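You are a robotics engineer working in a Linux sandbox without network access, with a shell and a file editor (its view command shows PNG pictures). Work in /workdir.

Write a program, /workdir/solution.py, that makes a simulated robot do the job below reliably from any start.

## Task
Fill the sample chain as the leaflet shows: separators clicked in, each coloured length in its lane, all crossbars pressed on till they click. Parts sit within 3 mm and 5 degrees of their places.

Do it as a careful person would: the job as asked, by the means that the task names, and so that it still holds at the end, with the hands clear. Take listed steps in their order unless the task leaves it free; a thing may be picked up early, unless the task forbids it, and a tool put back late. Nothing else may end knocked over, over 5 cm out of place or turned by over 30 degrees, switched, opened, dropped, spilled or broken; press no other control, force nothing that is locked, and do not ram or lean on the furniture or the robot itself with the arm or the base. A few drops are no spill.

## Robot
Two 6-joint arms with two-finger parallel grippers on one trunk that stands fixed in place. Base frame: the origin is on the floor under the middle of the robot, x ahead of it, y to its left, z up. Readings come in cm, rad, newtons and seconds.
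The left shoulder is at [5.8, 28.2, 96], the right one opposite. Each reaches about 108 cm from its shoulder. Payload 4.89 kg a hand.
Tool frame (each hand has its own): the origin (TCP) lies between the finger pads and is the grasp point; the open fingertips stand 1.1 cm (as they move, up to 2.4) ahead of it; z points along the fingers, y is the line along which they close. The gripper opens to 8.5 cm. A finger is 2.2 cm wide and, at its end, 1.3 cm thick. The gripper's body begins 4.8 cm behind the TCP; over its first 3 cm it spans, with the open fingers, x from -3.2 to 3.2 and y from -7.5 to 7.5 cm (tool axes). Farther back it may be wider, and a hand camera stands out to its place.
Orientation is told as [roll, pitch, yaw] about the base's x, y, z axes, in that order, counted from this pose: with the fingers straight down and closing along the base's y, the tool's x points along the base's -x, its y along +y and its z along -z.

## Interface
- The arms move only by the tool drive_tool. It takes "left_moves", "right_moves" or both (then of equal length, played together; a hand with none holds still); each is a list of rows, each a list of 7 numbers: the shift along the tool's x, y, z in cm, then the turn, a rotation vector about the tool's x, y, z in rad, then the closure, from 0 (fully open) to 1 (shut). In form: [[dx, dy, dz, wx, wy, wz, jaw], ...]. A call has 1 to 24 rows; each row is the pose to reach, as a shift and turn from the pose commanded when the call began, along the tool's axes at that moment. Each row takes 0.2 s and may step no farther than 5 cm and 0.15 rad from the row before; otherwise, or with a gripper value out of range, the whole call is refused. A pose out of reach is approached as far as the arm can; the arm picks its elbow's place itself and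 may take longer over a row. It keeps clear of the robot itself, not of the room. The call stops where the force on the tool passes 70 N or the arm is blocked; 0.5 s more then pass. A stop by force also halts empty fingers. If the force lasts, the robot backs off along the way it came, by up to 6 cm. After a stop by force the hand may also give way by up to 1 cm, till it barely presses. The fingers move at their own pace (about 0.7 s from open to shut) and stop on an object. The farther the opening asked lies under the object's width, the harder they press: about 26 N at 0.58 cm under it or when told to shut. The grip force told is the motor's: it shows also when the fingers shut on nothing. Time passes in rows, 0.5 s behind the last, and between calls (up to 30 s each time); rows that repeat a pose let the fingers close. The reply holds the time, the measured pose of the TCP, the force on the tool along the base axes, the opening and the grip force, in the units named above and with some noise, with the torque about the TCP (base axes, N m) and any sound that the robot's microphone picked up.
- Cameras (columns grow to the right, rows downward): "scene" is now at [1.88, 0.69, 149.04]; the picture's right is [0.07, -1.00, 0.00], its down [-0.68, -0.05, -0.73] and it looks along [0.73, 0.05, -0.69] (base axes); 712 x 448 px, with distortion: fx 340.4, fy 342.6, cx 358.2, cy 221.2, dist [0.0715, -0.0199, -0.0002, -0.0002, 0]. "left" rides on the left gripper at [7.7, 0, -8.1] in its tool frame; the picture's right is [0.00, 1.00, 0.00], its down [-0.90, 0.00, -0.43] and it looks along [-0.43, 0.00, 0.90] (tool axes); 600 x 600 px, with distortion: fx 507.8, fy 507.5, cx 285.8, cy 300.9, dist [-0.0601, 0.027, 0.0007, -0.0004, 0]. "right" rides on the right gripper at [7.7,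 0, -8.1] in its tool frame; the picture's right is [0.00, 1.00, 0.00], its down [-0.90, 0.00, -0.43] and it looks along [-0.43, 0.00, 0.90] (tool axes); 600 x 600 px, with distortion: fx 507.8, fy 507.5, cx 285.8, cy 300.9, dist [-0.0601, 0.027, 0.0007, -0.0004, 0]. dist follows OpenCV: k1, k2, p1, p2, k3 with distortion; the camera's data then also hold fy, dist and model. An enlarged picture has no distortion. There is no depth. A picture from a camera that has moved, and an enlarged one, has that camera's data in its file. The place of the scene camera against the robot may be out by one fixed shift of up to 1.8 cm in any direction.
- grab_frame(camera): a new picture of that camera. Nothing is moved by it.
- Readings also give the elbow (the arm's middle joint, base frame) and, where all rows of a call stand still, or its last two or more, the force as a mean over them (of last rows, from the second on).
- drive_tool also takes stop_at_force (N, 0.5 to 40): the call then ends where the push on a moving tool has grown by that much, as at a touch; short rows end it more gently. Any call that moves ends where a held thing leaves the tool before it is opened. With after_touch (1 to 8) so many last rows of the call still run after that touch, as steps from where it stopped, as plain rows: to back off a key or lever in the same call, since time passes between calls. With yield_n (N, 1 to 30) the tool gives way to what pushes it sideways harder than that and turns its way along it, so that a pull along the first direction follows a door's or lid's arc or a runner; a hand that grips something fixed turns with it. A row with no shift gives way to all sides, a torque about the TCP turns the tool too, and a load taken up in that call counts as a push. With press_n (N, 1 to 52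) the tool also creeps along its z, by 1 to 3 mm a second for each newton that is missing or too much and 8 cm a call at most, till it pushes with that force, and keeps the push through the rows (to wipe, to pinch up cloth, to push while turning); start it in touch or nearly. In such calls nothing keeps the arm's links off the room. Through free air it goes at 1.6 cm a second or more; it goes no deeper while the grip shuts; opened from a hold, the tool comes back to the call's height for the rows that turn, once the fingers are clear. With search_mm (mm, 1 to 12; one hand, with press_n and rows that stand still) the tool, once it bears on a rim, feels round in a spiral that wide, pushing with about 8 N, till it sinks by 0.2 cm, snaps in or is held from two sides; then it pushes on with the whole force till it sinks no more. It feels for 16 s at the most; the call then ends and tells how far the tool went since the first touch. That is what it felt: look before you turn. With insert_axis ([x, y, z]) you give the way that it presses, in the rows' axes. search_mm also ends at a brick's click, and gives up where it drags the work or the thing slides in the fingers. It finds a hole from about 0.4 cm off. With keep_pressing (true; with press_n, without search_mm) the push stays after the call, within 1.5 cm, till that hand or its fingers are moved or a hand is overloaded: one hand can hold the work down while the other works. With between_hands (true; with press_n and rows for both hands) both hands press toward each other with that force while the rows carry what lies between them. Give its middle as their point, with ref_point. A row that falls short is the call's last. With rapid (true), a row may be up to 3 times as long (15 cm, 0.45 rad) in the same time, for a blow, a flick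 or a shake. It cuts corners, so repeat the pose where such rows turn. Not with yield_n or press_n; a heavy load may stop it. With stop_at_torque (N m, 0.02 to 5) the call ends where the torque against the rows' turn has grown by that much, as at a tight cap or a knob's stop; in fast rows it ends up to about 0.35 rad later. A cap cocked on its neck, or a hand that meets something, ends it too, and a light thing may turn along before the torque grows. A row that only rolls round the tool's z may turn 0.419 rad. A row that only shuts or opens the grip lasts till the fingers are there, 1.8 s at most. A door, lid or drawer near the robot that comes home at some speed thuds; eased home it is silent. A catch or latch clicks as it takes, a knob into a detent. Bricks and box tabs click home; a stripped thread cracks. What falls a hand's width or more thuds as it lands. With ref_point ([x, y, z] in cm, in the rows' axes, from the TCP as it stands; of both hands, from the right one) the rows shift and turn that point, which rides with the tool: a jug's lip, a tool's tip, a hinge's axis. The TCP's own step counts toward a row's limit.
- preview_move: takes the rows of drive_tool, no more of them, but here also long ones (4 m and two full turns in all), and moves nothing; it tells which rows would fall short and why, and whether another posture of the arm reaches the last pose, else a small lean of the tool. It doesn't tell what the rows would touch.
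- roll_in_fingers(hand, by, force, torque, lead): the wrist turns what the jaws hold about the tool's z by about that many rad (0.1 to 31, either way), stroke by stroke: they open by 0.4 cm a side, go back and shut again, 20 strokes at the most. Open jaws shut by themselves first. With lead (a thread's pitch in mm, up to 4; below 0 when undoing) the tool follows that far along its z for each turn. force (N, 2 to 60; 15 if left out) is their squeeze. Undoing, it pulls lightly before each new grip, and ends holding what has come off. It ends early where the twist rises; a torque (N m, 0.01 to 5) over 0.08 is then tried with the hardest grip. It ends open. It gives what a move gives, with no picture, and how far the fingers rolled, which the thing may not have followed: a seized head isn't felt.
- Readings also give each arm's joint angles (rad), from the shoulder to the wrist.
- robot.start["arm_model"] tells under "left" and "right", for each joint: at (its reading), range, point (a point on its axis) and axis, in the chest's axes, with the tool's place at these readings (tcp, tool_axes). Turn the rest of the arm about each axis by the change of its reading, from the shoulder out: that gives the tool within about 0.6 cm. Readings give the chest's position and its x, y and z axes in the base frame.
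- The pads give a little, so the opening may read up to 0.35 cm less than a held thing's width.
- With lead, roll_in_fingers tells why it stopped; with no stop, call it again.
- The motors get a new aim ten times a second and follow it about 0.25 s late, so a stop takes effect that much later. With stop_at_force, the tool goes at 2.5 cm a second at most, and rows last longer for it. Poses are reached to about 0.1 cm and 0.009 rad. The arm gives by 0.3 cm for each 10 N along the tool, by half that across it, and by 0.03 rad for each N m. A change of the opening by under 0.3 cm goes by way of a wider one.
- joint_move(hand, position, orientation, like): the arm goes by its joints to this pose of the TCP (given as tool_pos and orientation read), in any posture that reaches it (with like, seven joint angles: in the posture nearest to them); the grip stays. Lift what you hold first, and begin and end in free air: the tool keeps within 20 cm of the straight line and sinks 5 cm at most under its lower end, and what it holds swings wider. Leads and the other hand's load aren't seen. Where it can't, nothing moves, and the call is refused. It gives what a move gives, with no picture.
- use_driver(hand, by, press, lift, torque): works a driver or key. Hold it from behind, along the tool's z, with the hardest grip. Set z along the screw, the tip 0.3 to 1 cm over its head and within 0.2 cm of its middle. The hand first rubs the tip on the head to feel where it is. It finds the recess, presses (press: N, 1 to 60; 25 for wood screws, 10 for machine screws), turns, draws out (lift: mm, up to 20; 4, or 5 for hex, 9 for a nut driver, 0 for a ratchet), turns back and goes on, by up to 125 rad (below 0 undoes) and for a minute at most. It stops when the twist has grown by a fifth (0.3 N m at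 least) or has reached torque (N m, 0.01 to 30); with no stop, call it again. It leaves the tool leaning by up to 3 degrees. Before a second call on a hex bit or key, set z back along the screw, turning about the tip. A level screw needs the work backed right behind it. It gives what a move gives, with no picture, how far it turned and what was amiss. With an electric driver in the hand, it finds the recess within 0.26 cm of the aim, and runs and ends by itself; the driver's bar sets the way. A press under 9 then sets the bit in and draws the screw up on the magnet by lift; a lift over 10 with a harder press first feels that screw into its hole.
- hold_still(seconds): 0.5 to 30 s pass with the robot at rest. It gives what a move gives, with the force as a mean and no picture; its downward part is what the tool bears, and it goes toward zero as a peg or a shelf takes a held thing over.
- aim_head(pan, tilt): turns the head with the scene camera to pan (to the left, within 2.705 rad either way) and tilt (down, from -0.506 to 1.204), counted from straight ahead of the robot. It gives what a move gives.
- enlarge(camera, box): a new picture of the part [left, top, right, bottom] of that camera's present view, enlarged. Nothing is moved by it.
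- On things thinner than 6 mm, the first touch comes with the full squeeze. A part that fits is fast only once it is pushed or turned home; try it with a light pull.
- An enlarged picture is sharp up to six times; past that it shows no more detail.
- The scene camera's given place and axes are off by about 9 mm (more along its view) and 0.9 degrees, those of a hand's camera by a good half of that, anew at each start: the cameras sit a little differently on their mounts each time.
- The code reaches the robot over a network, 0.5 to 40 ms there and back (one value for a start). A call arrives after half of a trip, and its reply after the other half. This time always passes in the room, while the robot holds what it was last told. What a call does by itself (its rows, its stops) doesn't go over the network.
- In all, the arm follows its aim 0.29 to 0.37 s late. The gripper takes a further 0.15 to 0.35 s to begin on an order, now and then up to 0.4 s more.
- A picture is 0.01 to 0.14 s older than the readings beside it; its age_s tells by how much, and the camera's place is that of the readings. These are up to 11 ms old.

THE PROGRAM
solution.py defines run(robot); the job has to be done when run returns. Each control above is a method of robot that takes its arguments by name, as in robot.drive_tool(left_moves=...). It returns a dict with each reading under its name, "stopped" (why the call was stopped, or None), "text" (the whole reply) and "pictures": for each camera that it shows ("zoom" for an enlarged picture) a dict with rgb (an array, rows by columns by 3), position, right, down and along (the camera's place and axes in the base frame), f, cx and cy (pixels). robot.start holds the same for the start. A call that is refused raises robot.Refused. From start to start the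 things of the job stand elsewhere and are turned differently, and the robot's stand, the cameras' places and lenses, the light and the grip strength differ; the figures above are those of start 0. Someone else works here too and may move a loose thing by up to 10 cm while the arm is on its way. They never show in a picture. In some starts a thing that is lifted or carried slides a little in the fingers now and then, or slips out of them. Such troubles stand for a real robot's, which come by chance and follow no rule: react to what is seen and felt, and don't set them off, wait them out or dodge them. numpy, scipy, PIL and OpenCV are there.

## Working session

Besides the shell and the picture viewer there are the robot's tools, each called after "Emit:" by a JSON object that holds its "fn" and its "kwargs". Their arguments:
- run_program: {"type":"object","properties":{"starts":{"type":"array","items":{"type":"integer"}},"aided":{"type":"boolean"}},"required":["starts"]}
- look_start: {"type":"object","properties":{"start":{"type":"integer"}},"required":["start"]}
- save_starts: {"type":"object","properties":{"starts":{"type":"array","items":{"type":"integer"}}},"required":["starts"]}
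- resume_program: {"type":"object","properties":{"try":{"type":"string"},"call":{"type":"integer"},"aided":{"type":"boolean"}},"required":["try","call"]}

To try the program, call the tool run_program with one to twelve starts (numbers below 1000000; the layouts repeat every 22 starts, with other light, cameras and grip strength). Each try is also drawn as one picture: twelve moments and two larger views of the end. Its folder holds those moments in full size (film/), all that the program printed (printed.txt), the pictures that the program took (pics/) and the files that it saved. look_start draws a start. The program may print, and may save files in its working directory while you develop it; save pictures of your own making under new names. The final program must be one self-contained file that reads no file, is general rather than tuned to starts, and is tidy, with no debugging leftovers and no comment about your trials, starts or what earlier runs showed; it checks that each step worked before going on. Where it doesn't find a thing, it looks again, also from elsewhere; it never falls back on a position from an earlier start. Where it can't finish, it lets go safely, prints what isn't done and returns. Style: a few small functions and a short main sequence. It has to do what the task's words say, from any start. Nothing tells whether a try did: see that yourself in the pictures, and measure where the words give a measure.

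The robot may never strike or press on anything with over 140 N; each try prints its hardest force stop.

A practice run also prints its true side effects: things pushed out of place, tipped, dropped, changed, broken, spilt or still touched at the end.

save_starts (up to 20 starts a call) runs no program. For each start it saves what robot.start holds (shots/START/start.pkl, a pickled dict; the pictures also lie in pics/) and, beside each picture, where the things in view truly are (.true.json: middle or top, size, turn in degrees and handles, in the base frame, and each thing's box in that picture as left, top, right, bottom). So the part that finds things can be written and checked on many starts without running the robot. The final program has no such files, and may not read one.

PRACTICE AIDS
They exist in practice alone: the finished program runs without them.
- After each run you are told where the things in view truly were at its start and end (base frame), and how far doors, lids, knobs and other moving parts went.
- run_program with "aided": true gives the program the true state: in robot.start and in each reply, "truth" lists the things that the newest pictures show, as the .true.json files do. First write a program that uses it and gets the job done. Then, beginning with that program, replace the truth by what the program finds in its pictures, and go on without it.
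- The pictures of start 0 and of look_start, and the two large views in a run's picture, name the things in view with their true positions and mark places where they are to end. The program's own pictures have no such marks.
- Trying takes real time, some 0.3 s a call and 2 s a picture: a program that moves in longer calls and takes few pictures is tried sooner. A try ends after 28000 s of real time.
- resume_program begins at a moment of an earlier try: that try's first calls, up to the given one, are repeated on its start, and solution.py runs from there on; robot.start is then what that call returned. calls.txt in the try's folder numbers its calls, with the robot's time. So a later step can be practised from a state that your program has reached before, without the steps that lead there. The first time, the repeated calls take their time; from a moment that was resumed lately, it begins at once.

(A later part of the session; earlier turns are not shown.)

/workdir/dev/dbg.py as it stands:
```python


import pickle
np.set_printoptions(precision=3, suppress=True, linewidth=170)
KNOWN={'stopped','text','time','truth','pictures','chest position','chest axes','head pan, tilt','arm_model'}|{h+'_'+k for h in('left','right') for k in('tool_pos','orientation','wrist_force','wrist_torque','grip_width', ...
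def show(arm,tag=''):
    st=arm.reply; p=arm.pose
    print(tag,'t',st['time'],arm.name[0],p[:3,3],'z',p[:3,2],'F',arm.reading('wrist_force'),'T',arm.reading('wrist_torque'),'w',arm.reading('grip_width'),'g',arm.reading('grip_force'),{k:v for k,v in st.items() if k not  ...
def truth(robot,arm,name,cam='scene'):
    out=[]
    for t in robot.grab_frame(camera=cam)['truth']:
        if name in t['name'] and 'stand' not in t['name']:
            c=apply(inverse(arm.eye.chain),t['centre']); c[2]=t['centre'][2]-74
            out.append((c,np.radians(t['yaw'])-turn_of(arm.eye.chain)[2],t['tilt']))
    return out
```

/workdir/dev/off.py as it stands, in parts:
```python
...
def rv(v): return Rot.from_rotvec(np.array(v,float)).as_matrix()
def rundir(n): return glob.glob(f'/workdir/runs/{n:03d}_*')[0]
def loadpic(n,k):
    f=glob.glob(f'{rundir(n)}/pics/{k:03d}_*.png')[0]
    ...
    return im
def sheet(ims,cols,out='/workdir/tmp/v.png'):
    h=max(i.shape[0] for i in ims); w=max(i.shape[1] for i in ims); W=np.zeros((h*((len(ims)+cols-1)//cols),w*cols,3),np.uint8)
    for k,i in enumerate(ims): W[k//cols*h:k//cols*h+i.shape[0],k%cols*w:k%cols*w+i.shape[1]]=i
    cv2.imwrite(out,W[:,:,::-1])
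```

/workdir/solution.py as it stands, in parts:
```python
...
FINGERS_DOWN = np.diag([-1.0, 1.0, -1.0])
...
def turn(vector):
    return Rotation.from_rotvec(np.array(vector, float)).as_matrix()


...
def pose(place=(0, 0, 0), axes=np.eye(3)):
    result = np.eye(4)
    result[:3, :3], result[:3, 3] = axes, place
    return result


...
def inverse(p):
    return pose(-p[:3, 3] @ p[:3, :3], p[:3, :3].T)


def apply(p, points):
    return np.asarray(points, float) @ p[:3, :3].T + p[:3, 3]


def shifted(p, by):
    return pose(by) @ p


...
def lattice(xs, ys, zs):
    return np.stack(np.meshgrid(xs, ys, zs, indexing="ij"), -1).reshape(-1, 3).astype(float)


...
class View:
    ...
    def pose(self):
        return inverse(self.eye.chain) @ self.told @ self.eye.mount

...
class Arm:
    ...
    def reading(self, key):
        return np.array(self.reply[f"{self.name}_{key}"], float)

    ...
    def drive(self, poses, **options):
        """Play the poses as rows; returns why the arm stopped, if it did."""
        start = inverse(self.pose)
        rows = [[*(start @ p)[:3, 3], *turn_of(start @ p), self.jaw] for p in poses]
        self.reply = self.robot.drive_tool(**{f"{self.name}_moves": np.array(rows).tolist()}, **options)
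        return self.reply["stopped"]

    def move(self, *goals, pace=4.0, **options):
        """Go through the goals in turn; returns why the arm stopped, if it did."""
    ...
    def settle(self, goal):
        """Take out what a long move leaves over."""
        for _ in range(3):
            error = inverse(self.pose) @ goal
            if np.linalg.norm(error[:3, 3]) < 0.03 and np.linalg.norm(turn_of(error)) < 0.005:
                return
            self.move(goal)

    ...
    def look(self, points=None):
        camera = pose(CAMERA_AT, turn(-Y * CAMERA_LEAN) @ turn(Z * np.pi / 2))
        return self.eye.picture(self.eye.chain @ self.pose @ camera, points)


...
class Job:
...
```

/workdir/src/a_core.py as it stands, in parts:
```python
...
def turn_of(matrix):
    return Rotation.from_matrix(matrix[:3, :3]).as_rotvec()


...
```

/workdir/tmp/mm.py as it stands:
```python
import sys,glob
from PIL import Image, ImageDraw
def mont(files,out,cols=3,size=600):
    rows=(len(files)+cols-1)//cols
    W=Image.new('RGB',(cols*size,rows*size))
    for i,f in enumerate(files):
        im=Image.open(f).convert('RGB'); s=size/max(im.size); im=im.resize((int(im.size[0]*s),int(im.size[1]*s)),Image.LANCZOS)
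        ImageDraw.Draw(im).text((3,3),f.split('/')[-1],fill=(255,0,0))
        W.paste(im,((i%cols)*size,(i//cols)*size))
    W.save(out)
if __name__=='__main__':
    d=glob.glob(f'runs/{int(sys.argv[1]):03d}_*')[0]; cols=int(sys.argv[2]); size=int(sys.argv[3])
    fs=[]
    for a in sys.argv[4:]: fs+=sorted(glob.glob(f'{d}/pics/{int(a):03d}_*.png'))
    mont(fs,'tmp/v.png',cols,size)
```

Emit:
{"fn": "run_program", "kwargs": {"starts": [16,2,6], "aided": true}}

```text
start 16: the program ran to its end; ended at 71 s after 42 calls; force stops 0; side effects: none; picture: runs/006_start16/film.png
truly, at the start (base frame, cm): orange servo cable sample middle [92.3, 4.1, 76.2], turned -95.0 degrees; blue air hose sample middle [99.5, 3.5, 76.0], turned -95.0 degrees; grey control cable sample middle [95.9, 3.8, 76.1], turned -95.0 degrees; green encoder cable sample middle [88.7, 4.5, 76.0], turned -95.0 degrees; separator middle [65.6, 35.3, 76.3], turned -82.0 degrees; separator middle [66.4, 29.8, 76.3], turned -82.0 degrees; separator middle [70.1, 36.0, 76.3], turned -82.0 degrees; separator middle [70.9, 30.4, 76.3], turned -82.0 degrees; separator middle [74.5, 36.6, 76.3], turned -82.0 degrees; separator middle [75.3, 31.1, 76.3], turned -82.0 degrees; crossbar middle [64.2, -35.8, 74.6], turned 16.0 degrees; crossbar middle [92.7, -28.3, 74.9], turned -179.0 degrees; crossbar middle [85.0, -41.6, 74.6], turned -97.0 degrees; crossbar middle [98.7, -33.7, 74.6], turned -20.0 degrees; crossbar middle [64.6, -22.4, 74.6], turned -148.0 degrees; separator stand middle [70.5, 33.2, 74.6], turned -82.0 degrees
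truly, at the end (base frame, cm): orange servo cable sample middle [92.3, 4.1, 76.2], turned -95.0 degrees; blue air hose sample middle [99.5, 3.5, 76.0], turned -95.0 degrees; grey control cable sample middle [95.9, 3.8, 76.1], turned -95.0 degrees; green encoder cable sample middle [88.7, 4.5, 76.0], turned -95.0 degrees; separator middle [65.6, 35.3, 76.3], turned -82.0 degrees; separator middle [66.4, 29.8, 76.3], turned -82.0 degrees; separator middle [70.1, 36.0, 76.3], turned -82.0 degrees; separator middle [70.9, 30.4, 76.3], turned -82.0 degrees; separator middle [74.5, 36.6, 76.3], turned -82.0 degrees; separator middle [75.3, 31.1, 76.3], turned -82.0 degrees; crossbar middle [64.2, -35.8, 74.6], turned 16.0 degrees; crossbar middle [92.7, -28.3, 74.9], turned -179.0 degrees; crossbar middle [85.0, -41.6, 74.6], turned -97.0 degrees; crossbar middle [98.7, -33.7, 74.6], turned -20.0 degrees; crossbar middle [64.6, -22.4, 74.6], turned -148.0 degrees
chain 1.3411537 [75.1  0.2 74. ] [0.   0.   0.02]
right 29 0.014664405579047305 0.04251505364601915 [0.533 0.201 0.959] [ 0.008  0.003 -0.002] [73.514  0.083 73.864] [0.    0.    0.006]
left 30 0.012932411908784431 0.037866780233851434 [ 0.048  0.912 -0.492] [ 0.006  0.003 -0.006] [73.558 -0.027 74.025] [0.    0.    0.006]
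0.2 t 60.9 l [-24.9    62.231  30.235] z [ 0.     0.002 -1.   ] F [-0.2  0.4  0.8] T [ 0.01  0.01 -0.03] w 6.84 g 0.0 {'left_mean force': [0.13, -0.13, 0.09], 'right_mean force': [-0.11, 0.04, 0.3]} 
0.4 t 62.4 l [-24.9    62.231  30.235] z [ 0.     0.002 -1.   ] F [-0.8  0.5 -0.6] T [ 0.03  0.   -0.03] w 5.13 g 0.2 {'left_mean force': [0.09, 0.22, -0.16], 'right_mean force': [-0.32, 0.02, -0.02]} 
0.5 t 63.4 l [-24.9    62.231  30.245] z [ 0.     0.002 -1.   ] F [-0.1 -0.7  0.4] T [ 0.   -0.02 -0.01] w 4.23 g 0.0 {'left_mean force': [0.36, -0.24, -0.27], 'right_mean force': [-0.3, -0.17, 0.24]} 
0.6 t 64.5 l [-24.9    62.231  30.235] z [ 0.     0.002 -1.   ] F [-1.2  0.5 -0.3] T [ 0.01  0.02 -0.03] w 3.44 g 0.1 {'left_mean force': [-0.16, -0.15, 0.04], 'right_mean force': [0.18, 0.08, -0.08]} 
0.7 t 65.7 l [-24.9    62.231  30.245] z [ 0.     0.002 -1.   ] F [-1.   0.   0.4] T [ 0.   -0.01 -0.01] w 2.49 g 0.1 {'left_mean force': [0.04, 0.07, -0.27], 'right_mean force': [-0.1, -0.14, -0.27]} 
0.8 t 67.0 l [-24.9    62.231  30.235] z [ 0.     0.002 -1.   ] F [-0.4  0.3  0.6] T [0.01 0.   0.  ] w 1.77 g 0.1 {'left_mean force': [-0.08, 0.08, -0.04], 'right_mean force': [0.05, -0.12, -0.07]} 
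0.9 t 68.2 l [-24.9    62.231  30.235] z [ 0.     0.002 -1.   ] F [-0.3  0.8  1.3] T [ 0.02  0.03 -0.01] w 0.9 g 0.0 {'left_mean force': [-0.02, -0.13, -0.04], 'right_mean force': [0.17, 0.04, 0.08]} 
1.0 t 69.3 l [-24.9    62.231  30.245] z [ 0.     0.002 -1.   ] F [1.2 0.4 0.4] T [-0.01 -0.02 -0.02] w 0.01 g 26.2 {'left_mean force': [0.13, 0.0, 0.17], 'right_mean force': [-0.18, -0.04, -0.1]} 
0.0 t 70.9 l [-24.9    62.231  30.235] z [ 0.     0.002 -1.   ] F [0.  0.7 0.2] T [ 0.04  0.02 -0.02] w 8.47 g 0.0 {'left_mean force': [0.02, -0.03, -0.07], 'right_mean force': [-0.05, -0.02, -0.13]}

start 2: the program ran to its end; ended at 74 s after 43 calls; force stops 0; side effects: none; picture: runs/006_start2/film.png
truly, at the start (base frame, cm): orange servo cable sample middle [72.2, 0.0, 76.4], turned 93.0 degrees; blue air hose sample middle [96.1, 11.2, 76.0], turned -91.0 degrees; grey control cable sample middle [92.5, 11.2, 76.1], turned -91.0 degrees; green encoder cable sample middle [85.3, 11.3, 76.0], turned -91.0 degrees; separator middle [70.5, 35.0, 76.3], turned -86.0 degrees; separator middle [70.9, 29.4, 76.3], turned -86.0 degrees; separator middle [75.0, 35.3, 76.3], turned -86.0 degrees; separator middle [75.4, 29.7, 76.3], turned -86.0 degrees; separator middle [79.5, 35.6, 76.3], turned -86.0 degrees; separator middle [79.9, 30.0, 76.3], turned -86.0 degrees; crossbar middle [64.1, -15.3, 74.9], turned 176.0 degrees; crossbar middle [76.0, -29.3, 75.7], turned 170.0 degrees; crossbar middle [88.5, -37.5, 74.6], turned 135.0 degrees; crossbar middle [102.2, -23.9, 74.6], turned 110.0 degrees; crossbar middle [88.5, -22.8, 75.5], turned -19.0 degrees; separator stand middle [75.2, 32.5, 74.6], turned -86.0 degrees
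truly, at the end (base frame, cm): orange servo cable sample middle [72.2, 0.0, 76.4], turned 93.0 degrees; blue air hose sample middle [96.1, 11.2, 76.0], turned -91.0 degrees; grey control cable sample middle [92.5, 11.2, 76.1], turned -91.0 degrees; green encoder cable sample middle [85.3, 11.3, 76.0], turned -91.0 degrees; separator middle [70.5, 35.0, 76.3], turned -86.0 degrees; separator middle [70.9, 29.4, 76.3], turned -86.0 degrees; separator middle [75.0, 35.3, 76.3], turned -86.0 degrees; separator middle [75.4, 29.7, 76.3], turned -86.0 degrees; separator middle [79.5, 35.6, 76.3], turned -86.0 degrees; separator middle [79.9, 30.0, 76.3], turned -86.0 degrees; crossbar middle [64.1, -15.3, 74.9], turned 176.0 degrees; crossbar middle [76.0, -29.3, 75.7], turned 170.0 degrees; crossbar middle [88.5, -37.5, 74.6], turned 135.0 degrees; crossbar middle [102.2, -23.9, 74.6], turned 110.0 degrees; crossbar middle [88.5, -22.8, 75.5], turned -19.0 degrees
chain 1.1699529 [72.2  6.8 74. ] [ 0.    0.   -0.02]
right 28 0.012154441065371564 0.026018218945679888 [-0.852  0.504 -0.066] [-0.002 -0.005  0.004] [73.476  5.062 73.868] [0. 0. 0.]
left 29 0.017762011371586617 0.04604951283199994 [-0.57   0.052  0.025] [-0.001  0.004 -0.009] [73.484  4.908 74.038] [0.    0.    0.004]
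0.2 t 63.2 l [-25.206  57.264  29.722] z [ 0.003 -0.005 -1.   ] F [ 0.  -0.4  0.2] T [-0.01 -0.01  0.02] w 6.83 g 0.1 {'left_mean force': [-0.33, 0.04, 0.02], 'right_mean force': [0.14, 0.16, 0.15]} 
0.4 t 64.5 l [-25.206  57.264  29.722] z [ 0.003 -0.005 -1.   ] F [1.8 0.  0.1] T [-0.02 -0.04 -0.03] w 5.12 g 0.0 {'left_mean force': [-0.04, 0.12, 0.12], 'right_mean force': [-0.25, -0.03, 0.13]} 
0.5 t 65.8 l [-25.206  57.264  29.722] z [ 0.003 -0.005 -1.   ] F [-0.7 -0.5  0.3] T [ 0.03 -0.04  0.01] w 4.24 g 0.0 {'left_mean force': [-0.18, -0.23, -0.14], 'right_mean force': [-0.05, 0.19, -0.17]} 
0.6 t 67.1 l [-25.206  57.264  29.722] z [ 0.003 -0.005 -1.   ] F [ 0.3 -0.4  0.3] T [ 0.   -0.01 -0.02] w 3.46 g 0.0 {'left_mean force': [-0.09, 0.2, 0.19], 'right_mean force': [-0.15, 0.18, 0.07]} 
0.7 t 68.8 l [-25.206  57.264  29.722] z [ 0.003 -0.005 -1.   ] F [ 0.5  0.1 -0.3] T [-0.02  0.   -0.01] w 2.5 g 0.0 {'left_mean force': [-0.18, -0.07, -0.06], 'right_mean force': [-0.2, -0.28, 0.04]} 
0.8 t 69.9 l [-25.206  57.264  29.722] z [ 0.003 -0.005 -1.   ] F [-0.3 -0.4  0.2] T [ 0.01 -0.02  0.01] w 1.73 g 0.1 {'left_mean force': [-0.04, -0.41, -0.14], 'right_mean force': [0.02, -0.33, 0.02]} 
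0.9 t 71.2 l [-25.206  57.264  29.722] z [ 0.003 -0.005 -1.   ] F [-0.8 -0.2  0.7] T [0.04 0.02 0.02] w 0.85 g 0.1 {'left_mean force': [0.02, 0.0, -0.12], 'right_mean force': [-0.07, -0.17, -0.13]} 
1.0 t 72.5 l [-25.206  57.264  29.722] z [ 0.003 -0.005 -1.   ] F [ 1.1  0.5 -0.6] T [ 0.01 -0.01  0.  ] w 0.0 g 21.1 {'left_mean force': [0.0, -0.04, 0.21], 'right_mean force': [0.1, -0.1, -0.23]} 
0.0 t 74.4 l [-25.206  57.264  29.722] z [ 0.003 -0.005 -1.   ] F [ 0.3  0.3 -0.2] T [-0.01  0.01  0.01] w 8.52 g 0.0 {'left_mean force': [-0.11, -0.09, -0.03], 'right_mean force': [-0.06, -0.1, 0.28]}

start 6: the program ran to its end; ended at 72 s after 43 calls; force stops 0; side effects: none; picture: runs/006_start6/film.png
truly, at the start (base frame, cm): orange servo cable sample middle [95.4, -12.1, 76.2], turned -86.0 degrees; blue air hose sample middle [102.6, -11.6, 76.0], turned -86.0 degrees; grey control cable sample middle [99.0, -11.8, 76.1], turned -86.0 degrees; green encoder cable sample middle [91.8, -12.3, 76.0], turned -86.0 degrees; separator middle [78.7, 17.9, 76.3], turned -72.0 degrees; separator middle [80.4, 12.6, 76.3], turned -72.0 degrees; separator middle [83.0, 19.3, 76.3], turned -72.0 degrees; separator middle [84.7, 13.9, 76.3], turned -72.0 degrees; separator middle [87.3, 20.6, 76.3], turned -72.0 degrees; separator middle [89.0, 15.3, 76.3], turned -72.0 degrees; crossbar middle [77.9, -45.8, 75.7], turned 175.0 degrees; crossbar middle [83.4, -38.5, 75.7], turned 179.0 degrees; crossbar middle [79.8, -22.8, 75.6], turned 0.0 degrees; crossbar middle [72.2, -30.4, 75.2], turned 133.0 degrees; crossbar middle [103.7, -43.6, 74.6], turned 19.0 degrees; crossbar stand middle [85.6, -41.8, 74.9], turned -89.0 degrees
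truly, at the end (base frame, cm): orange servo cable sample middle [95.4, -12.1, 76.2], turned -86.0 degrees; blue air hose sample middle [102.6, -11.6, 76.0], turned -86.0 degrees; grey control cable sample middle [99.0, -11.8, 76.1], turned -86.0 degrees; green encoder cable sample middle [91.8, -12.3, 76.0], turned -86.0 degrees; separator middle [78.7, 17.9, 76.3], turned -72.0 degrees; separator middle [80.4, 12.6, 76.3], turned -72.0 degrees; separator middle [83.0, 19.3, 76.3], turned -72.0 degrees; separator middle [84.7, 13.9, 76.3], turned -72.0 degrees; separator middle [87.3, 20.6, 76.3], turned -72.0 degrees; separator middle [89.0, 15.3, 76.3], turned -72.0 degrees; crossbar middle [77.9, -45.8, 75.7], turned 175.0 degrees; crossbar middle [83.4, -38.5, 75.7], turned 179.0 degrees; crossbar middle [79.8, -22.8, 75.6], turned 0.0 degrees; crossbar middle [72.2, -30.4, 75.2], turned 133.0 degrees; crossbar middle [103.7, -43.6, 74.6], turned 19.0 degrees
chain 1.065851 [80.3 -8.6 74. ] [ 0.    0.   -0.02]
right 28 0.017216055242627842 0.035441307518579636 [-0.135  0.13   0.56 ] [-0.004  0.005  0.   ] [ 78.519 -10.099  73.873] [ 0.     0.    -0.001]
left 28 0.013490032796552948 0.03364464708320708 [0.177 0.433 0.165] [0.004 0.005 0.   ] [ 78.403 -10.001  74.026] [ 0.     0.    -0.003]
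0.2 t 62.3 l [-30.507  71.873  30.124] z [ 0.004  0.    -1.   ] F [-0.8  0.2  0.7] T [ 0.03 -0.02 -0.07] w 6.86 g 0.1 {'left_mean force': [-0.02, 0.01, 0.03], 'right_mean force': [-0.1, 0.02, -0.03]} 
0.4 t 63.5 l [-30.507  71.873  30.124] z [ 0.004  0.    -1.   ] F [0.1 0.8 0.1] T [-0.01  0.01  0.03] w 5.1 g 0.2 {'left_mean force': [-0.11, 0.22, 0.24], 'right_mean force': [-0.12, -0.29, -0.08]} 
0.5 t 64.8 l [-30.507  71.873  30.124] z [ 0.004  0.    -1.   ] F [ 0.2 -0.1  0.2] T [0.02 0.   0.01] w 4.25 g 0.1 {'left_mean force': [-0.11, 0.1, 0.15], 'right_mean force': [-0.04, -0.21, -0.18]} 
0.6 t 65.8 l [-30.507  71.873  30.124] z [ 0.004  0.    -1.   ] F [ 0.1 -0.6  0.2] T [ 0.    0.02 -0.02] w 3.4 g 0.1 {'left_mean force': [-0.03, -0.32, 0.04], 'right_mean force': [0.05, 0.12, 0.12]} 
0.7 t 67.0 l [-30.507  71.873  30.124] z [ 0.004  0.    -1.   ] F [-0.3 -0.4 -0.4] T [-0.01  0.   -0.02] w 2.53 g 0.0 {'left_mean force': [0.01, 0.26, 0.07], 'right_mean force': [0.2, 0.05, 0.1]} 
0.8 t 68.2 l [-30.507  71.873  30.124] z [ 0.004  0.    -1.   ] F [-0.3 -0.8  0.2] T [ 0.01 -0.03 -0.01] w 1.71 g 0.0 {'left_mean force': [0.04, 0.0, -0.09], 'right_mean force': [0.08, 0.01, 0.04]} 
0.9 t 69.5 l [-30.507  71.873  30.124] z [ 0.004  0.    -1.   ] F [-0.1  0.4 -0.2] T [-0.01 -0.02 -0.01] w 0.84 g 0.1 {'left_mean force': [-0.04, 0.1, -0.27], 'right_mean force': [-0.15, 0.21, -0.07]} 
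1.0 t 70.5 l [-30.507  71.873  30.124] z [ 0.004  0.    -1.   ] F [-0.4 -0.2 -0.8] T [ 0.03 -0.02  0.05] w 0.0 g 15.1 {'left_mean force': [-0.35, -0.18, 0.29], 'right_mean force': [-0.04, 0.12, -0.01]} 
0.0 t 72.2 l [-30.507  71.873  30.124] z [ 0.004  0.    -1.   ] F [-1.1 -0.4 -0.6] T [0.01 0.05 0.  ] w 8.48 g 0.1 {'left_mean force': [-0.04, -0.09, 0.14], 'right_mean force': [0.05, -0.26, -0.02]}
```

```bash
cd /workdir; for r in 006 007 008; do head -3 runs/${r}_*/printed.txt; tail -1 runs/${r}_*/calls.txt; done; ls runs/006*/ runs/006*/pics | tr '\n' ' '
```

```text
==> runs/006_start16/printed.txt <==
chain 1.3411537 [75.1  0.2 74. ] [0.   0.   0.02]
right 29 0.014664405579047305 0.04251505364601915 [0.533 0.201 0.959] [ 0.008  0.003 -0.002] [73.514  0.083 73.864] [0.    0.    0.006]
left 30 0.012932411908784431 0.037866780233851434 [ 0.048  0.912 -0.492] [ 0.006  0.003 -0.006] [73.558 -0.027 74.025] [0.    0.    0.006]

==> runs/006_start2/printed.txt <==
chain 1.1699529 [72.2  6.8 74. ] [ 0.    0.   -0.02]
right 28 0.012154441065371564 0.026018218945679888 [-0.852  0.504 -0.066] [-0.002 -0.005  0.004] [73.476  5.062 73.868] [0. 0. 0.]
left 29 0.017762011371586617 0.04604951283199994 [-0.57   0.052  0.025] [-0.001  0.004 -0.009] [73.484  4.908 74.038] [0.    0.    0.004]

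==> runs/006_start6/printed.txt <==
chain 1.065851 [80.3 -8.6 74. ] [ 0.    0.   -0.02]
right 28 0.017216055242627842 0.035441307518579636 [-0.135  0.13   0.56 ] [-0.004  0.005  0.   ] [ 78.519 -10.099  73.873] [ 0.     0.    -0.001]
left 28 0.013490032796552948 0.03364464708320708 [0.177 0.433 0.165] [0.004 0.005 0.   ] [ 78.403 -10.001  74.026] [ 0.     0.    -0.003]
runs/006_start16/: cal.pkl calls.txt film film.png pics printed.txt solution.py  runs/006_start16/pics: 000_left.json 000_left.png 000_right.json 000_right.png 000_scene.json 000_scene.png 005_zoom.json 005_zoom.png 006_zoom.json 006_zoom.png 009_zoom.json 009_zoom.png 011_zoom.json 011_zoom.png 014_zoom.json 014_zoom.png 016_zoom.json 016_zoom.png 019_zoom.json 019_zoom.png 021_zoom.json 021_zoom.png 025_zoom.json 025_zoom.png 028_zoom.json 028_zoom.png 030_zoom.json 030_zoom.png 033_zoom.json 033_zoom.png 035_zoom.json 035_zoom.png 038_zoom.json 038_zoom.png 040_zoom.json 040_zoom.png 041_zoom.json 041_zoom.png  runs/006_start2/: cal.pkl calls.txt film film.png pics printed.txt solution.py  runs/006_start2/pics: 000_left.json 000_left.png 000_right.json 000_right.png 000_scene.json 000_scene.png 005_zoom.json 005_zoom.png 006_zoom.json 006_zoom.png 010_zoom.json 010_zoom.png 013_zoom.json 013_zoom.png 015_zoom.json 015_zoom.png 018_zoom.json 018_zoom.png 020_zoom.json 020_zoom.png 023_zoom.json 023_zoom.png 027_zoom.json 027_zoom.png 030_zoom.json 030_zoom.png 032_zoom.json 032_zoom.png 035_zoom.json 035_zoom.png 037_zoom.json 037_zoom.png 040_zoom.json 040_zoom.png 042_zoom.json 042_zoom.png 043_zoom.json 043_zoom.png  runs/006_start6/: cal.pkl calls.txt film film.png pics printed.txt solution.py  runs/006_start6/pics: 000_left.json 000_left.png 000_right.json 000_right.png 000_scene.json 000_scene.png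 005_zoom.json 005_zoom.png 006_zoom.json 006_zoom.png 009_zoom.json 009_zoom.png 011_zoom.json 011_zoom.png 014_zoom.json 014_zoom.png 016_zoom.json 016_zoom.png 019_zoom.json 019_zoom.png 021_zoom.json 021_zoom.png 027_zoom.json 027_zoom.png 029_zoom.json 029_zoom.png 032_zoom.json 032_zoom.png 034_zoom.json 034_zoom.png 037_zoom.json 037_zoom.png 039_zoom.json 039_zoom.png 042_zoom.json 042_zoom.png 043_zoom.json 043_zoom.png tail: option used in invalid context -- 1
head: cannot open 'runs/007_*/printed.txt' for reading: No such file or directory
tail: cannot open 'runs/007_*/calls.txt' for reading: No such file or directory
head: cannot open 'runs/008_*/printed.txt' for reading: No such file or directory
tail: cannot open 'runs/008_*/calls.txt' for reading: No such file or directory
```

```bash
cd /workdir; python3 - <<'E'
s=open('tmp/mm.py').read()
s=s.replace("""glob.glob(f'runs/{int(sys.argv[1]):03d}_*')[0]""","""glob.glob('runs/%03d_*%s'%(int(sys.argv[1].split('.')[0]),'start'+sys.argv[1].split('.')[1] if '.' in sys.argv[1] else ''))[0]""")
open('tmp/mm.py','w').write(s)
s=open('dev/off.py').read()
s=s.replace("""def rundir(n): return glob.glob(f'/workdir/runs/{n:03d}_*')[0]""","""def rundir(n):
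    n=str(n).split('.'); return glob.glob('/workdir/runs/%03d_*%s'%(int(n[0]),'start'+n[1] if n[1:] else ''))[0]""")
open('dev/off.py','w').write(s)
from PIL import Image
W=Image.new('RGB',(1424,896))
for i,f in enumerate(['006_start2/pics/042','006_start2/pics/043','006_start6/pics/042','006_start6/pics/043']): W.paste(Image.open(f'runs/{f}_zoom.png'),(i%2*712,i//2*448))
W.save('tmp/v.png')
E
```

```text
(no output)
```

View /workdir/tmp/v.png

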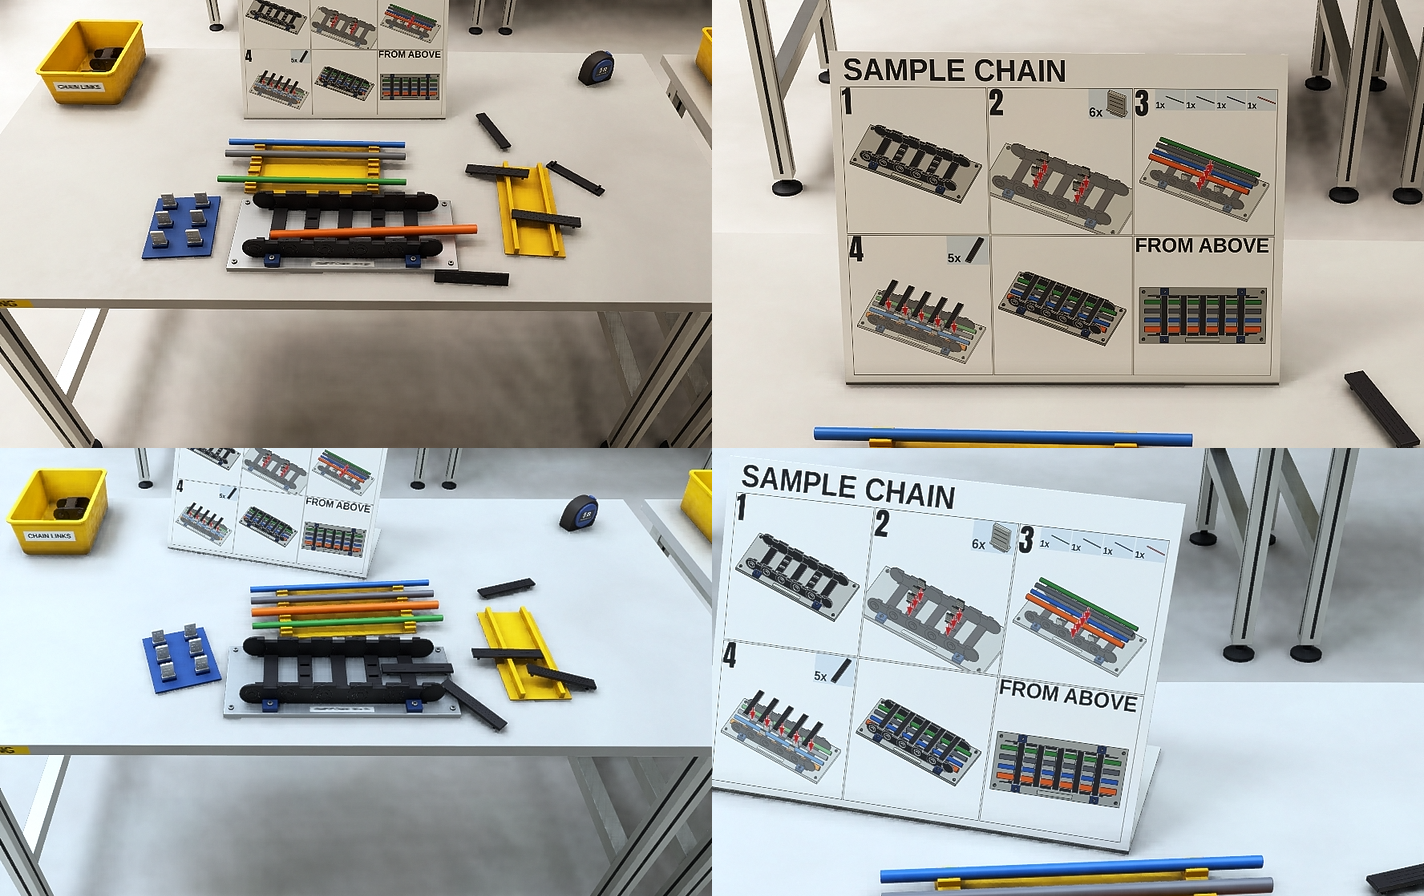

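```bash
cd /workdir; cat runs/006_start16/calls.txt | tail -14 | head -6; cat > dev/mk.py <<'E'
import sys,pickle,glob
# mk.py exp.py [calrun]
src=''.join(open(f).read() for f in sorted(glob.glob('/workdir/src/*.py')) if 'z_main' not in f)+open('/workdir/dev/dbg.py').read()
if len(sys.argv)>2:
    cal=pickle.load(open(f'/workdir/runs/{sys.argv[2]}/cal.pkl','rb'))
    import json
    lens={c:json.load(open(f'/workdir/runs/{sys.argv[2]}/pics/000_{c}.json')) for c in('left','right','scene')}
    src+=f'''
CAL={ {k:[m.tolist() for m in v] for k,v in cal.items()} !r}
LENS={lens!r}
def resumed(robot):
    robot.start['pictures']={{c:dict(l,rgb=np.zeros((448,712,3) if c=='scene' else (600,600,3),np.uint8)) for c,l in LENS.items()}}
    robot.start.update(robot.hold_still(seconds=0.5)|{{'pictures':robot.start['pictures']}})
    job=Job(robot)
    for a in (job.left,job.right):
        a.eye.chain,a.eye.mount=map(np.array,CAL[a.name])
        a.jaw=1. if a.reading('grip_force')>5 else float(np.clip(1-a.reading('grip_width')/8.5,0,1))
    job.head.chain=job.left.eye.chain
    if 'scene' in CAL: job.head.chain,job.head.mount,job.head_told=map(np.array,CAL['scene'])
    return job
'''
open('/workdir/solution.py','w').write(src+open(sys.argv[1]).read())
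E
cat > dev/e4.py <<'E'
def run(robot):
    job=resumed(robot); a=job.left
    stand=inverse(a.eye.chain)@pose([70.48,33.2,74.025],turn(Z*np.radians(8)))
    for k,(sp,slot) in enumerate([((-4.5,-2.8),(2.6,-5.6)),((-4.5,2.8),(0,-5.6)),((0,-2.8),(-2.6,-5.6))]):
        grip=pose([0,0,0.8],FINGERS_DOWN)
        top=stand@pose([*sp,3.9]); g=top@grip
        a.jaw=1-3.2/8.5
        a.move(shifted(g,Z*9),shifted(g,Z*4)); a.settle(shifted(g,Z*4))
        a.look(apply(top,lattice([-2.5,2.5],[-2.5,2.5],[0,-3])))
        a.move(g,stop_at_force=6); a.settle(g); show(a,'at')
        a.jaw=1.; a.move(a.pose,a.pose,a.pose); show(a,'shut')
        a.move(shifted(g,Z*.4)); show(a,'pull')
        a.move(shifted(g,Z*6)); show(a,'up')
        box=lattice([-1.5,1.5],[-1.6,1.6],[1,4.3])
        a.look(apply(a.pose,box))
        t=pose([*slot,4.3])@grip
        if k==2: t=shifted(t,[.1,.1,0])
        a.move(shifted(t,Z*5),shifted(t,Z*1.2)); a.settle(shifted(t,Z*1.2)); show(a,'over')
        a.look(apply(a.pose,box))
        if k==0:
            for dz in np.arange(.6,-.9,-.12):
                a.jaw=1.; n=a.pose
                a.drive([shifted(n,Z*(-.12 if dz<.59 else -.6))]*3); show(a,'dz%.2f'%dz)
                if a.reading('wrist_force')[2]>25: break
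        else:
            a.move(shifted(t,-Z*1),stop_at_force=4,pace=.3); show(a,'touch')
            a.drive([a.pose]*8,press_n=20); show(a,'press')
        a.look(apply(a.pose,box))
        a.jaw=1-3.2/8.5; a.move(a.pose,a.pose); show(a,'open')
        a.move(shifted(t,Z*5)); a.look(apply(t,box)); 
    print(truth(robot,a,'separator'))
E
python3 dev/mk.py dev/e4.py 006_start16
```

```text
29 54.8 s drive_tool
30 54.8 s enlarge
31 59.6 s drive_tool
32 59.6 s enlarge
33 59.6 s enlarge
34 60.9 s drive_tool
```

Emit:
{"fn": "resume_program", "kwargs": {"try": "006_start16", "call": 31, "aided": true}}

```text
start 16: the program ran to its end; ended at 153 s after 85 calls; force stops 0; side effects: none; picture: runs/007_start16/film.png
truly, at the start (base frame, cm): orange servo cable sample middle [92.3, 4.1, 76.2], turned -95.0 degrees; blue air hose sample middle [99.5, 3.5, 76.0], turned -95.0 degrees; grey control cable sample middle [95.9, 3.8, 76.1], turned -95.0 degrees; green encoder cable sample middle [88.7, 4.5, 76.0], turned -95.0 degrees; separator middle [65.6, 35.3, 76.3], turned -82.0 degrees; separator middle [66.4, 29.8, 76.3], turned -82.0 degrees; separator middle [70.1, 36.0, 76.3], turned -82.0 degrees; separator middle [70.9, 30.4, 76.3], turned -82.0 degrees; separator middle [74.5, 36.6, 76.3], turned -82.0 degrees; separator middle [75.3, 31.1, 76.3], turned -82.0 degrees; crossbar middle [64.2, -35.8, 74.6], turned 16.0 degrees; crossbar middle [92.7, -28.3, 74.9], turned -179.0 degrees; crossbar middle [85.0, -41.6, 74.6], turned -97.0 degrees; crossbar middle [98.7, -33.7, 74.6], turned -20.0 degrees; crossbar middle [64.6, -22.4, 74.6], turned -148.0 degrees; separator stand middle [70.5, 33.2, 74.6], turned -82.0 degrees
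truly, at the end (base frame, cm): orange servo cable sample middle [92.3, 4.1, 76.2], turned -95.0 degrees; blue air hose sample middle [99.5, 3.5, 76.0], turned -95.0 degrees; grey control cable sample middle [95.9, 3.8, 76.1], turned -95.0 degrees; green encoder cable sample middle [88.7, 4.5, 76.0], turned -95.0 degrees; separator middle [73.5, -5.6, 76.7], turned -89.0 degrees; separator middle [76.1, -5.6, 76.7], turned -90.0 degrees; separator middle [70.1, 36.0, 76.3], turned -82.0 degrees; separator middle [70.9, -5.6, 76.7], turned -89.0 degrees; separator middle [74.6, 36.6, 76.3], turned -82.0 degrees; separator middle [75.4, 31.1, 76.3], turned -82.0 degrees; crossbar middle [64.2, -35.8, 74.6], turned 16.0 degrees; crossbar middle [92.7, -28.3, 74.9], turned -179.0 degrees; crossbar middle [85.0, -41.6, 74.6], turned -97.0 degrees; crossbar middle [98.7, -33.7, 74.6], turned -20.0 degrees; crossbar middle [64.6, -22.4, 74.6], turned -148.0 degrees; cable rest middle [94.1, 4.0, 75.0], turned -95.0 degrees
he force on the tool changed by as much as was asked; the commanded pose now lies on the row's line, as far along as the tool got
press t 123.2 l [-0.06  -5.563  4.975] z [ 0.004  0.    -1.   ] F [-8.8  4.  20.1] T [0.13 0.2  0.11] w 1.99 g 31.8 {'left_mean force': [-6.71, 2.8, 15.2], 'right_mean force': [0.09, -0.15, 0.02], 'heard': 'snap'} 
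open t 125.5 l [-0.07  -5.563  4.975] z [ 0.007 -0.002 -1.   ] F [ 0.6 -0.3  0.5] T [0.   0.   0.01] w 3.2 g 0.1 {'left_mean force': [-0.16, 0.03, 0.12], 'right_mean force': [0.19, -0.14, -0.03]} 
at t 137.0 l [-2.543 30.472  4.825] z [ 0.002 -0.004 -1.   ] F [ 1.3 -0.5  0.1] T [0.01 0.   0.05] w 3.2 g 0.1  
shut t 138.8 l [-2.553 30.462  4.815] z [ 0.002 -0.002 -1.   ] F [-0.5 -0.9 -0.3] T [-0.02  0.    0.01] w 1.98 g 32.0 {'left_mean force': [0.13, -0.01, 0.1], 'right_mean force': [-0.13, -0.13, 0.09]} 
pull t 139.7 l [-2.473 30.452  4.985] z [ 0.    -0.002 -1.   ] F [-0.6 -0.2  0.7] T [-0.02  0.05  0.  ] w 1.98 g 31.9  
up t 140.8 l [-2.493 30.462 10.665] z [ 0.    -0.001 -1.   ] F [ 1.  -0.7 -0.1] T [0.   0.01 0.  ] w 1.98 g 32.0  
over t 146.1 l [-2.539 -5.469  6.305] z [ 0.002  0.002 -1.   ] F [-0.1 -0.3  0.2] T [-0.02 -0.01  0.03] w 1.98 g 31.0  
touch t 147.7 l [-2.539 -5.499  5.645] z [-0.009 -0.007 -1.   ] F [-0.4  0.1 -0.8] T [-0.02  0.08 -0.04] w 1.98 g 31.6 {'stopped in row 5 (left hand)': "the force on the tool changed by as much as was asked; the commanded pose now lies on the row's line, as far along as the tool got"} stopped in row 5 (left hand): the force on the tool changed by as much as was asked; the commanded pose now lies on the row's line, as far along as the tool got
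press t 149.9 l [-2.6   -5.548  5.095] z [-0.009 -0.007 -1.   ] F [-8.9  2.5 20.3] T [0.14 0.18 0.  ] w 1.98 g 31.8 {'left_mean force': [-6.56, 2.37, 15.31], 'right_mean force': [-0.11, 0.12, -0.1], 'heard': 'snap'} 
open t 152.0 l [-2.509 -5.539  5.095] z [-0.007 -0.007 -1.   ] F [-0.1 -0.7 -0.4] T [ 0.01 -0.01  0.02] w 3.2 g 0.0 {'left_mean force': [-1.1, 0.12, 0.57], 'right_mean force': [0.03, 0.17, -0.14]} 
[(array([-0.09 , -5.573,  2.7  ]), np.float64(-1.5590882500379775), 0), (array([ 2.51 , -5.588,  2.7  ]), np.float64(-1.5765415425579208), 0), (array([-3.251, 36.046,  2.3  ]), np.float64(-1.4369152023983744), 0), (array([-2.69 , -5.558,  2.7  ]), np.float64(-1.5590882500379775), 0), (array([ 1.253, 36.62 ,  2.3  ]), np.float64(-1.4369152023983744), 0), (array([ 2.021, 31.116,  2.3  ]), np.float64(-1.4369152023983744), 0)]
```

```bash
cd /workdir; python3 - <<'E'
s=open('dev/dbg.py').read()
s=s.replace("if k not in KNOWN and 'joints allow' not in k} or '',st['stopped'] or '')","if k not in KNOWN and 'joints allow' not in k and 'mean force' not in k and 'stopped' not in k} or '',(st['stopped'] or '')[:60])")
s=s.replace("np.radians(t['yaw'])-turn_of(arm.eye.chain)[2],t['tilt']))","t['yaw'],t['tilt']))")
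s+='''
import builtins
_log=open('log.txt','w')
def print(*a): builtins.print(*a,file=_log,flush=True)
'''
open('dev/dbg.py','w').write(s)
E
sed -E "s/\{'(left|right)_mean force[^]]*\], 'right_mean force[^]]*\]//; s/\{'stopped.*/STOP/" runs/007*/printed.txt | head -26 | cut -c1-170;  ls runs/007*/pics/*.png | xargs -n1 basename | tr '\n' ' '
```

```text
at t 71.0 l [-7.006 29.898  4.725] z [ 0.002  0.001 -1.   ] F [0.  0.  0.4] T [0. 0. 0.] w 3.19 g 0.1  
shut t 72.6 l [-7.006 29.898  4.725] z [ 0.002  0.001 -1.   ] F [-0.1 -0.5  0.9] T [ 0.02 -0.01 -0.01] w 2.03 g 31.7 } 
pull t 73.5 l [-6.876 29.817  5.095] z [ 0.002  0.001 -1.   ] F [-0.6  0.8 -0.2] T [ 0.01 -0.01  0.02] w 2.03 g 32.2  
up t 74.5 l [-6.976 29.918 10.755] z [-0.005  0.001 -1.   ] F [ 0.  -0.7  0.2] T [ 0.01 -0.02  0.  ] w 2.03 g 31.3  
over t 80.0 l [ 2.66  -5.568  6.375] z [-0.002  0.003 -1.   ] F [-0.3  0.4  0.8] T [ 0.04  0.01 -0.03] w 2.03 g 31.9  
dz0.60 t 81.2 l [ 2.65  -5.678  5.735] z [-0.002  0.003 -1.   ] F [ 0.  -0.4  0.2] T [0.02 0.   0.  ] w 2.03 g 31.9 } 
dz0.48 t 82.5 l [ 2.65  -5.578  5.655] z [-0.002  0.003 -1.   ] F [0.1 0.2 0.2] T [ 0.02 -0.01  0.03] w 2.03 g 32.2 } 
dz0.36 t 83.7 l [ 2.65  -5.568  5.535] z [-0.002  0.002 -1.   ] F [-1.6 -0.1  1.6] T [ 0.    0.08 -0.01] w 2.03 g 31.7 } 
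dz0.24 t 85.0 l [ 2.61  -5.568  5.495] z [-0.003  0.003 -1.   ] F [-0.6  0.5  1.3] T [-0.03  0.05 -0.01] w 2.03 g 31.6 } 
dz0.12 t 86.2 l [ 2.57  -5.588  5.235] z [-0.005  0.004 -1.   ] F [-2.3 -0.4  1.3] T [-0.04  0.13  0.  ] w 2.03 g 32.0 } 
dz0.00 t 87.5 l [ 2.58  -5.608  5.225] z [-0.005  0.004 -1.   ] F [-3.8 -0.1  2.1] T [ 0.01  0.12 -0.04] w 2.03 g 31.5 } 
dz-0.12 t 88.7 l [ 2.51  -5.608  5.155] z [-0.007  0.003 -1.   ] F [-5.3  1.7  3.3] T [-0.02  0.09  0.  ] w 2.03 g 32.0 , 'heard': 'snap'} 
dz-0.24 t 90.0 l [ 2.51  -5.598  5.155] z [-0.005  0.003 -1.   ] F [-4.8  1.   4.2] T [0.01 0.1  0.01] w 2.03 g 31.8 } 
dz-0.36 t 91.2 l [ 2.51  -5.598  5.155] z [-0.005  0.003 -1.   ] F [-5.1  2.   7.7] T [ 0.03  0.15 -0.01] w 2.03 g 32.3 } 
dz-0.48 t 92.5 l [ 2.51  -5.608  5.155] z [-0.003  0.003 -1.   ] F [-6.2  3.  10.5] T [ 0.05  0.15 -0.02] w 2.03 g 31.5 } 
dz-0.60 t 93.7 l [ 2.51  -5.608  5.155] z [-0.003  0.003 -1.   ] F [-5.8  2.3 11.9] T [0.04 0.16 0.04] w 2.03 g 32.0 } 
dz-0.72 t 95.0 l [ 2.51  -5.608  5.145] z [-0.003  0.003 -1.   ] F [-7.2  2.4 13.8] T [ 0.05  0.17 -0.01] w 2.03 g 31.9 } 
dz-0.84 t 96.2 l [ 2.51  -5.608  5.145] z [-0.003  0.003 -1.   ] F [-7.4  2.6 15.9] T [0.07 0.23 0.  ] w 2.03 g 31.5 } 
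open t 98.1 l [ 2.51  -5.588  5.125] z [ 0.     0.002 -1.   ] F [0.8 0.4 0.3] T [ 0.01 -0.04  0.01] w 3.2 g 0.0 } 
at t 109.8 l [-7.684 35.482  4.615] z [ 0.  0. -1.] F [ 0.1 -0.1  0.1] T [0.01 0.   0.01] w 3.2 g 0.1  
shut t 111.5 l [-7.684 35.472  4.655] z [ 0.  0. -1.] F [-0.4 -0.1  0.3] T [0.01 0.01 0.02] w 1.99 g 31.4 } 
pull t 112.3 l [-7.714 35.372  5.175] z [ 0.  0. -1.] F [0.  0.9 0.2] T [0. 0. 0.] w 1.99 g 32.2  
up t 113.4 l [-7.834 35.423 10.655] z [-0.002 -0.    -1.   ] F [-0.1  0.  -0.4] T [0.01 0.02 0.04] w 1.99 g 32.3  
over t 119.2 l [-0.03  -5.643  6.265] z [ 0.006 -0.001 -1.   ] F [ 0.1  0.6 -0.4] T [-0.02 -0.01  0.02] w 1.99 g 31.9  
touch t 120.9 l [ 0.031 -5.553  5.425] z [ 0.004 -0.001 -1.   ] F [-0.8  0.2  0.6] T [ 0.03  0.02 -0.01] w 1.99 g 31.8 STOP
press t 123.2 l [-0.06  -5.563  4.975] z [ 0.004  0.    -1.   ] F [-8.8  4.  20.1] T [0.13 0.2  0.11] w 1.99 g 31.8 , 'heard': 'snap'} 
048_zoom.png 057_zoom.png 063_zoom.png 080_zoom.png 083_zoom.png 089_zoom.png 098_zoom.png 104_zoom.png 108_zoom.png 111_zoom.png 117_zoom.png 126_zoom.png 131_zoom.png 135_zoom.png 138_zoom.png 139_scene.png 
```

```bash
cd /workdir; python3 tmp/mm.py 7 3 500 48 57 63 80 83 138
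```

```text
(no output)
```

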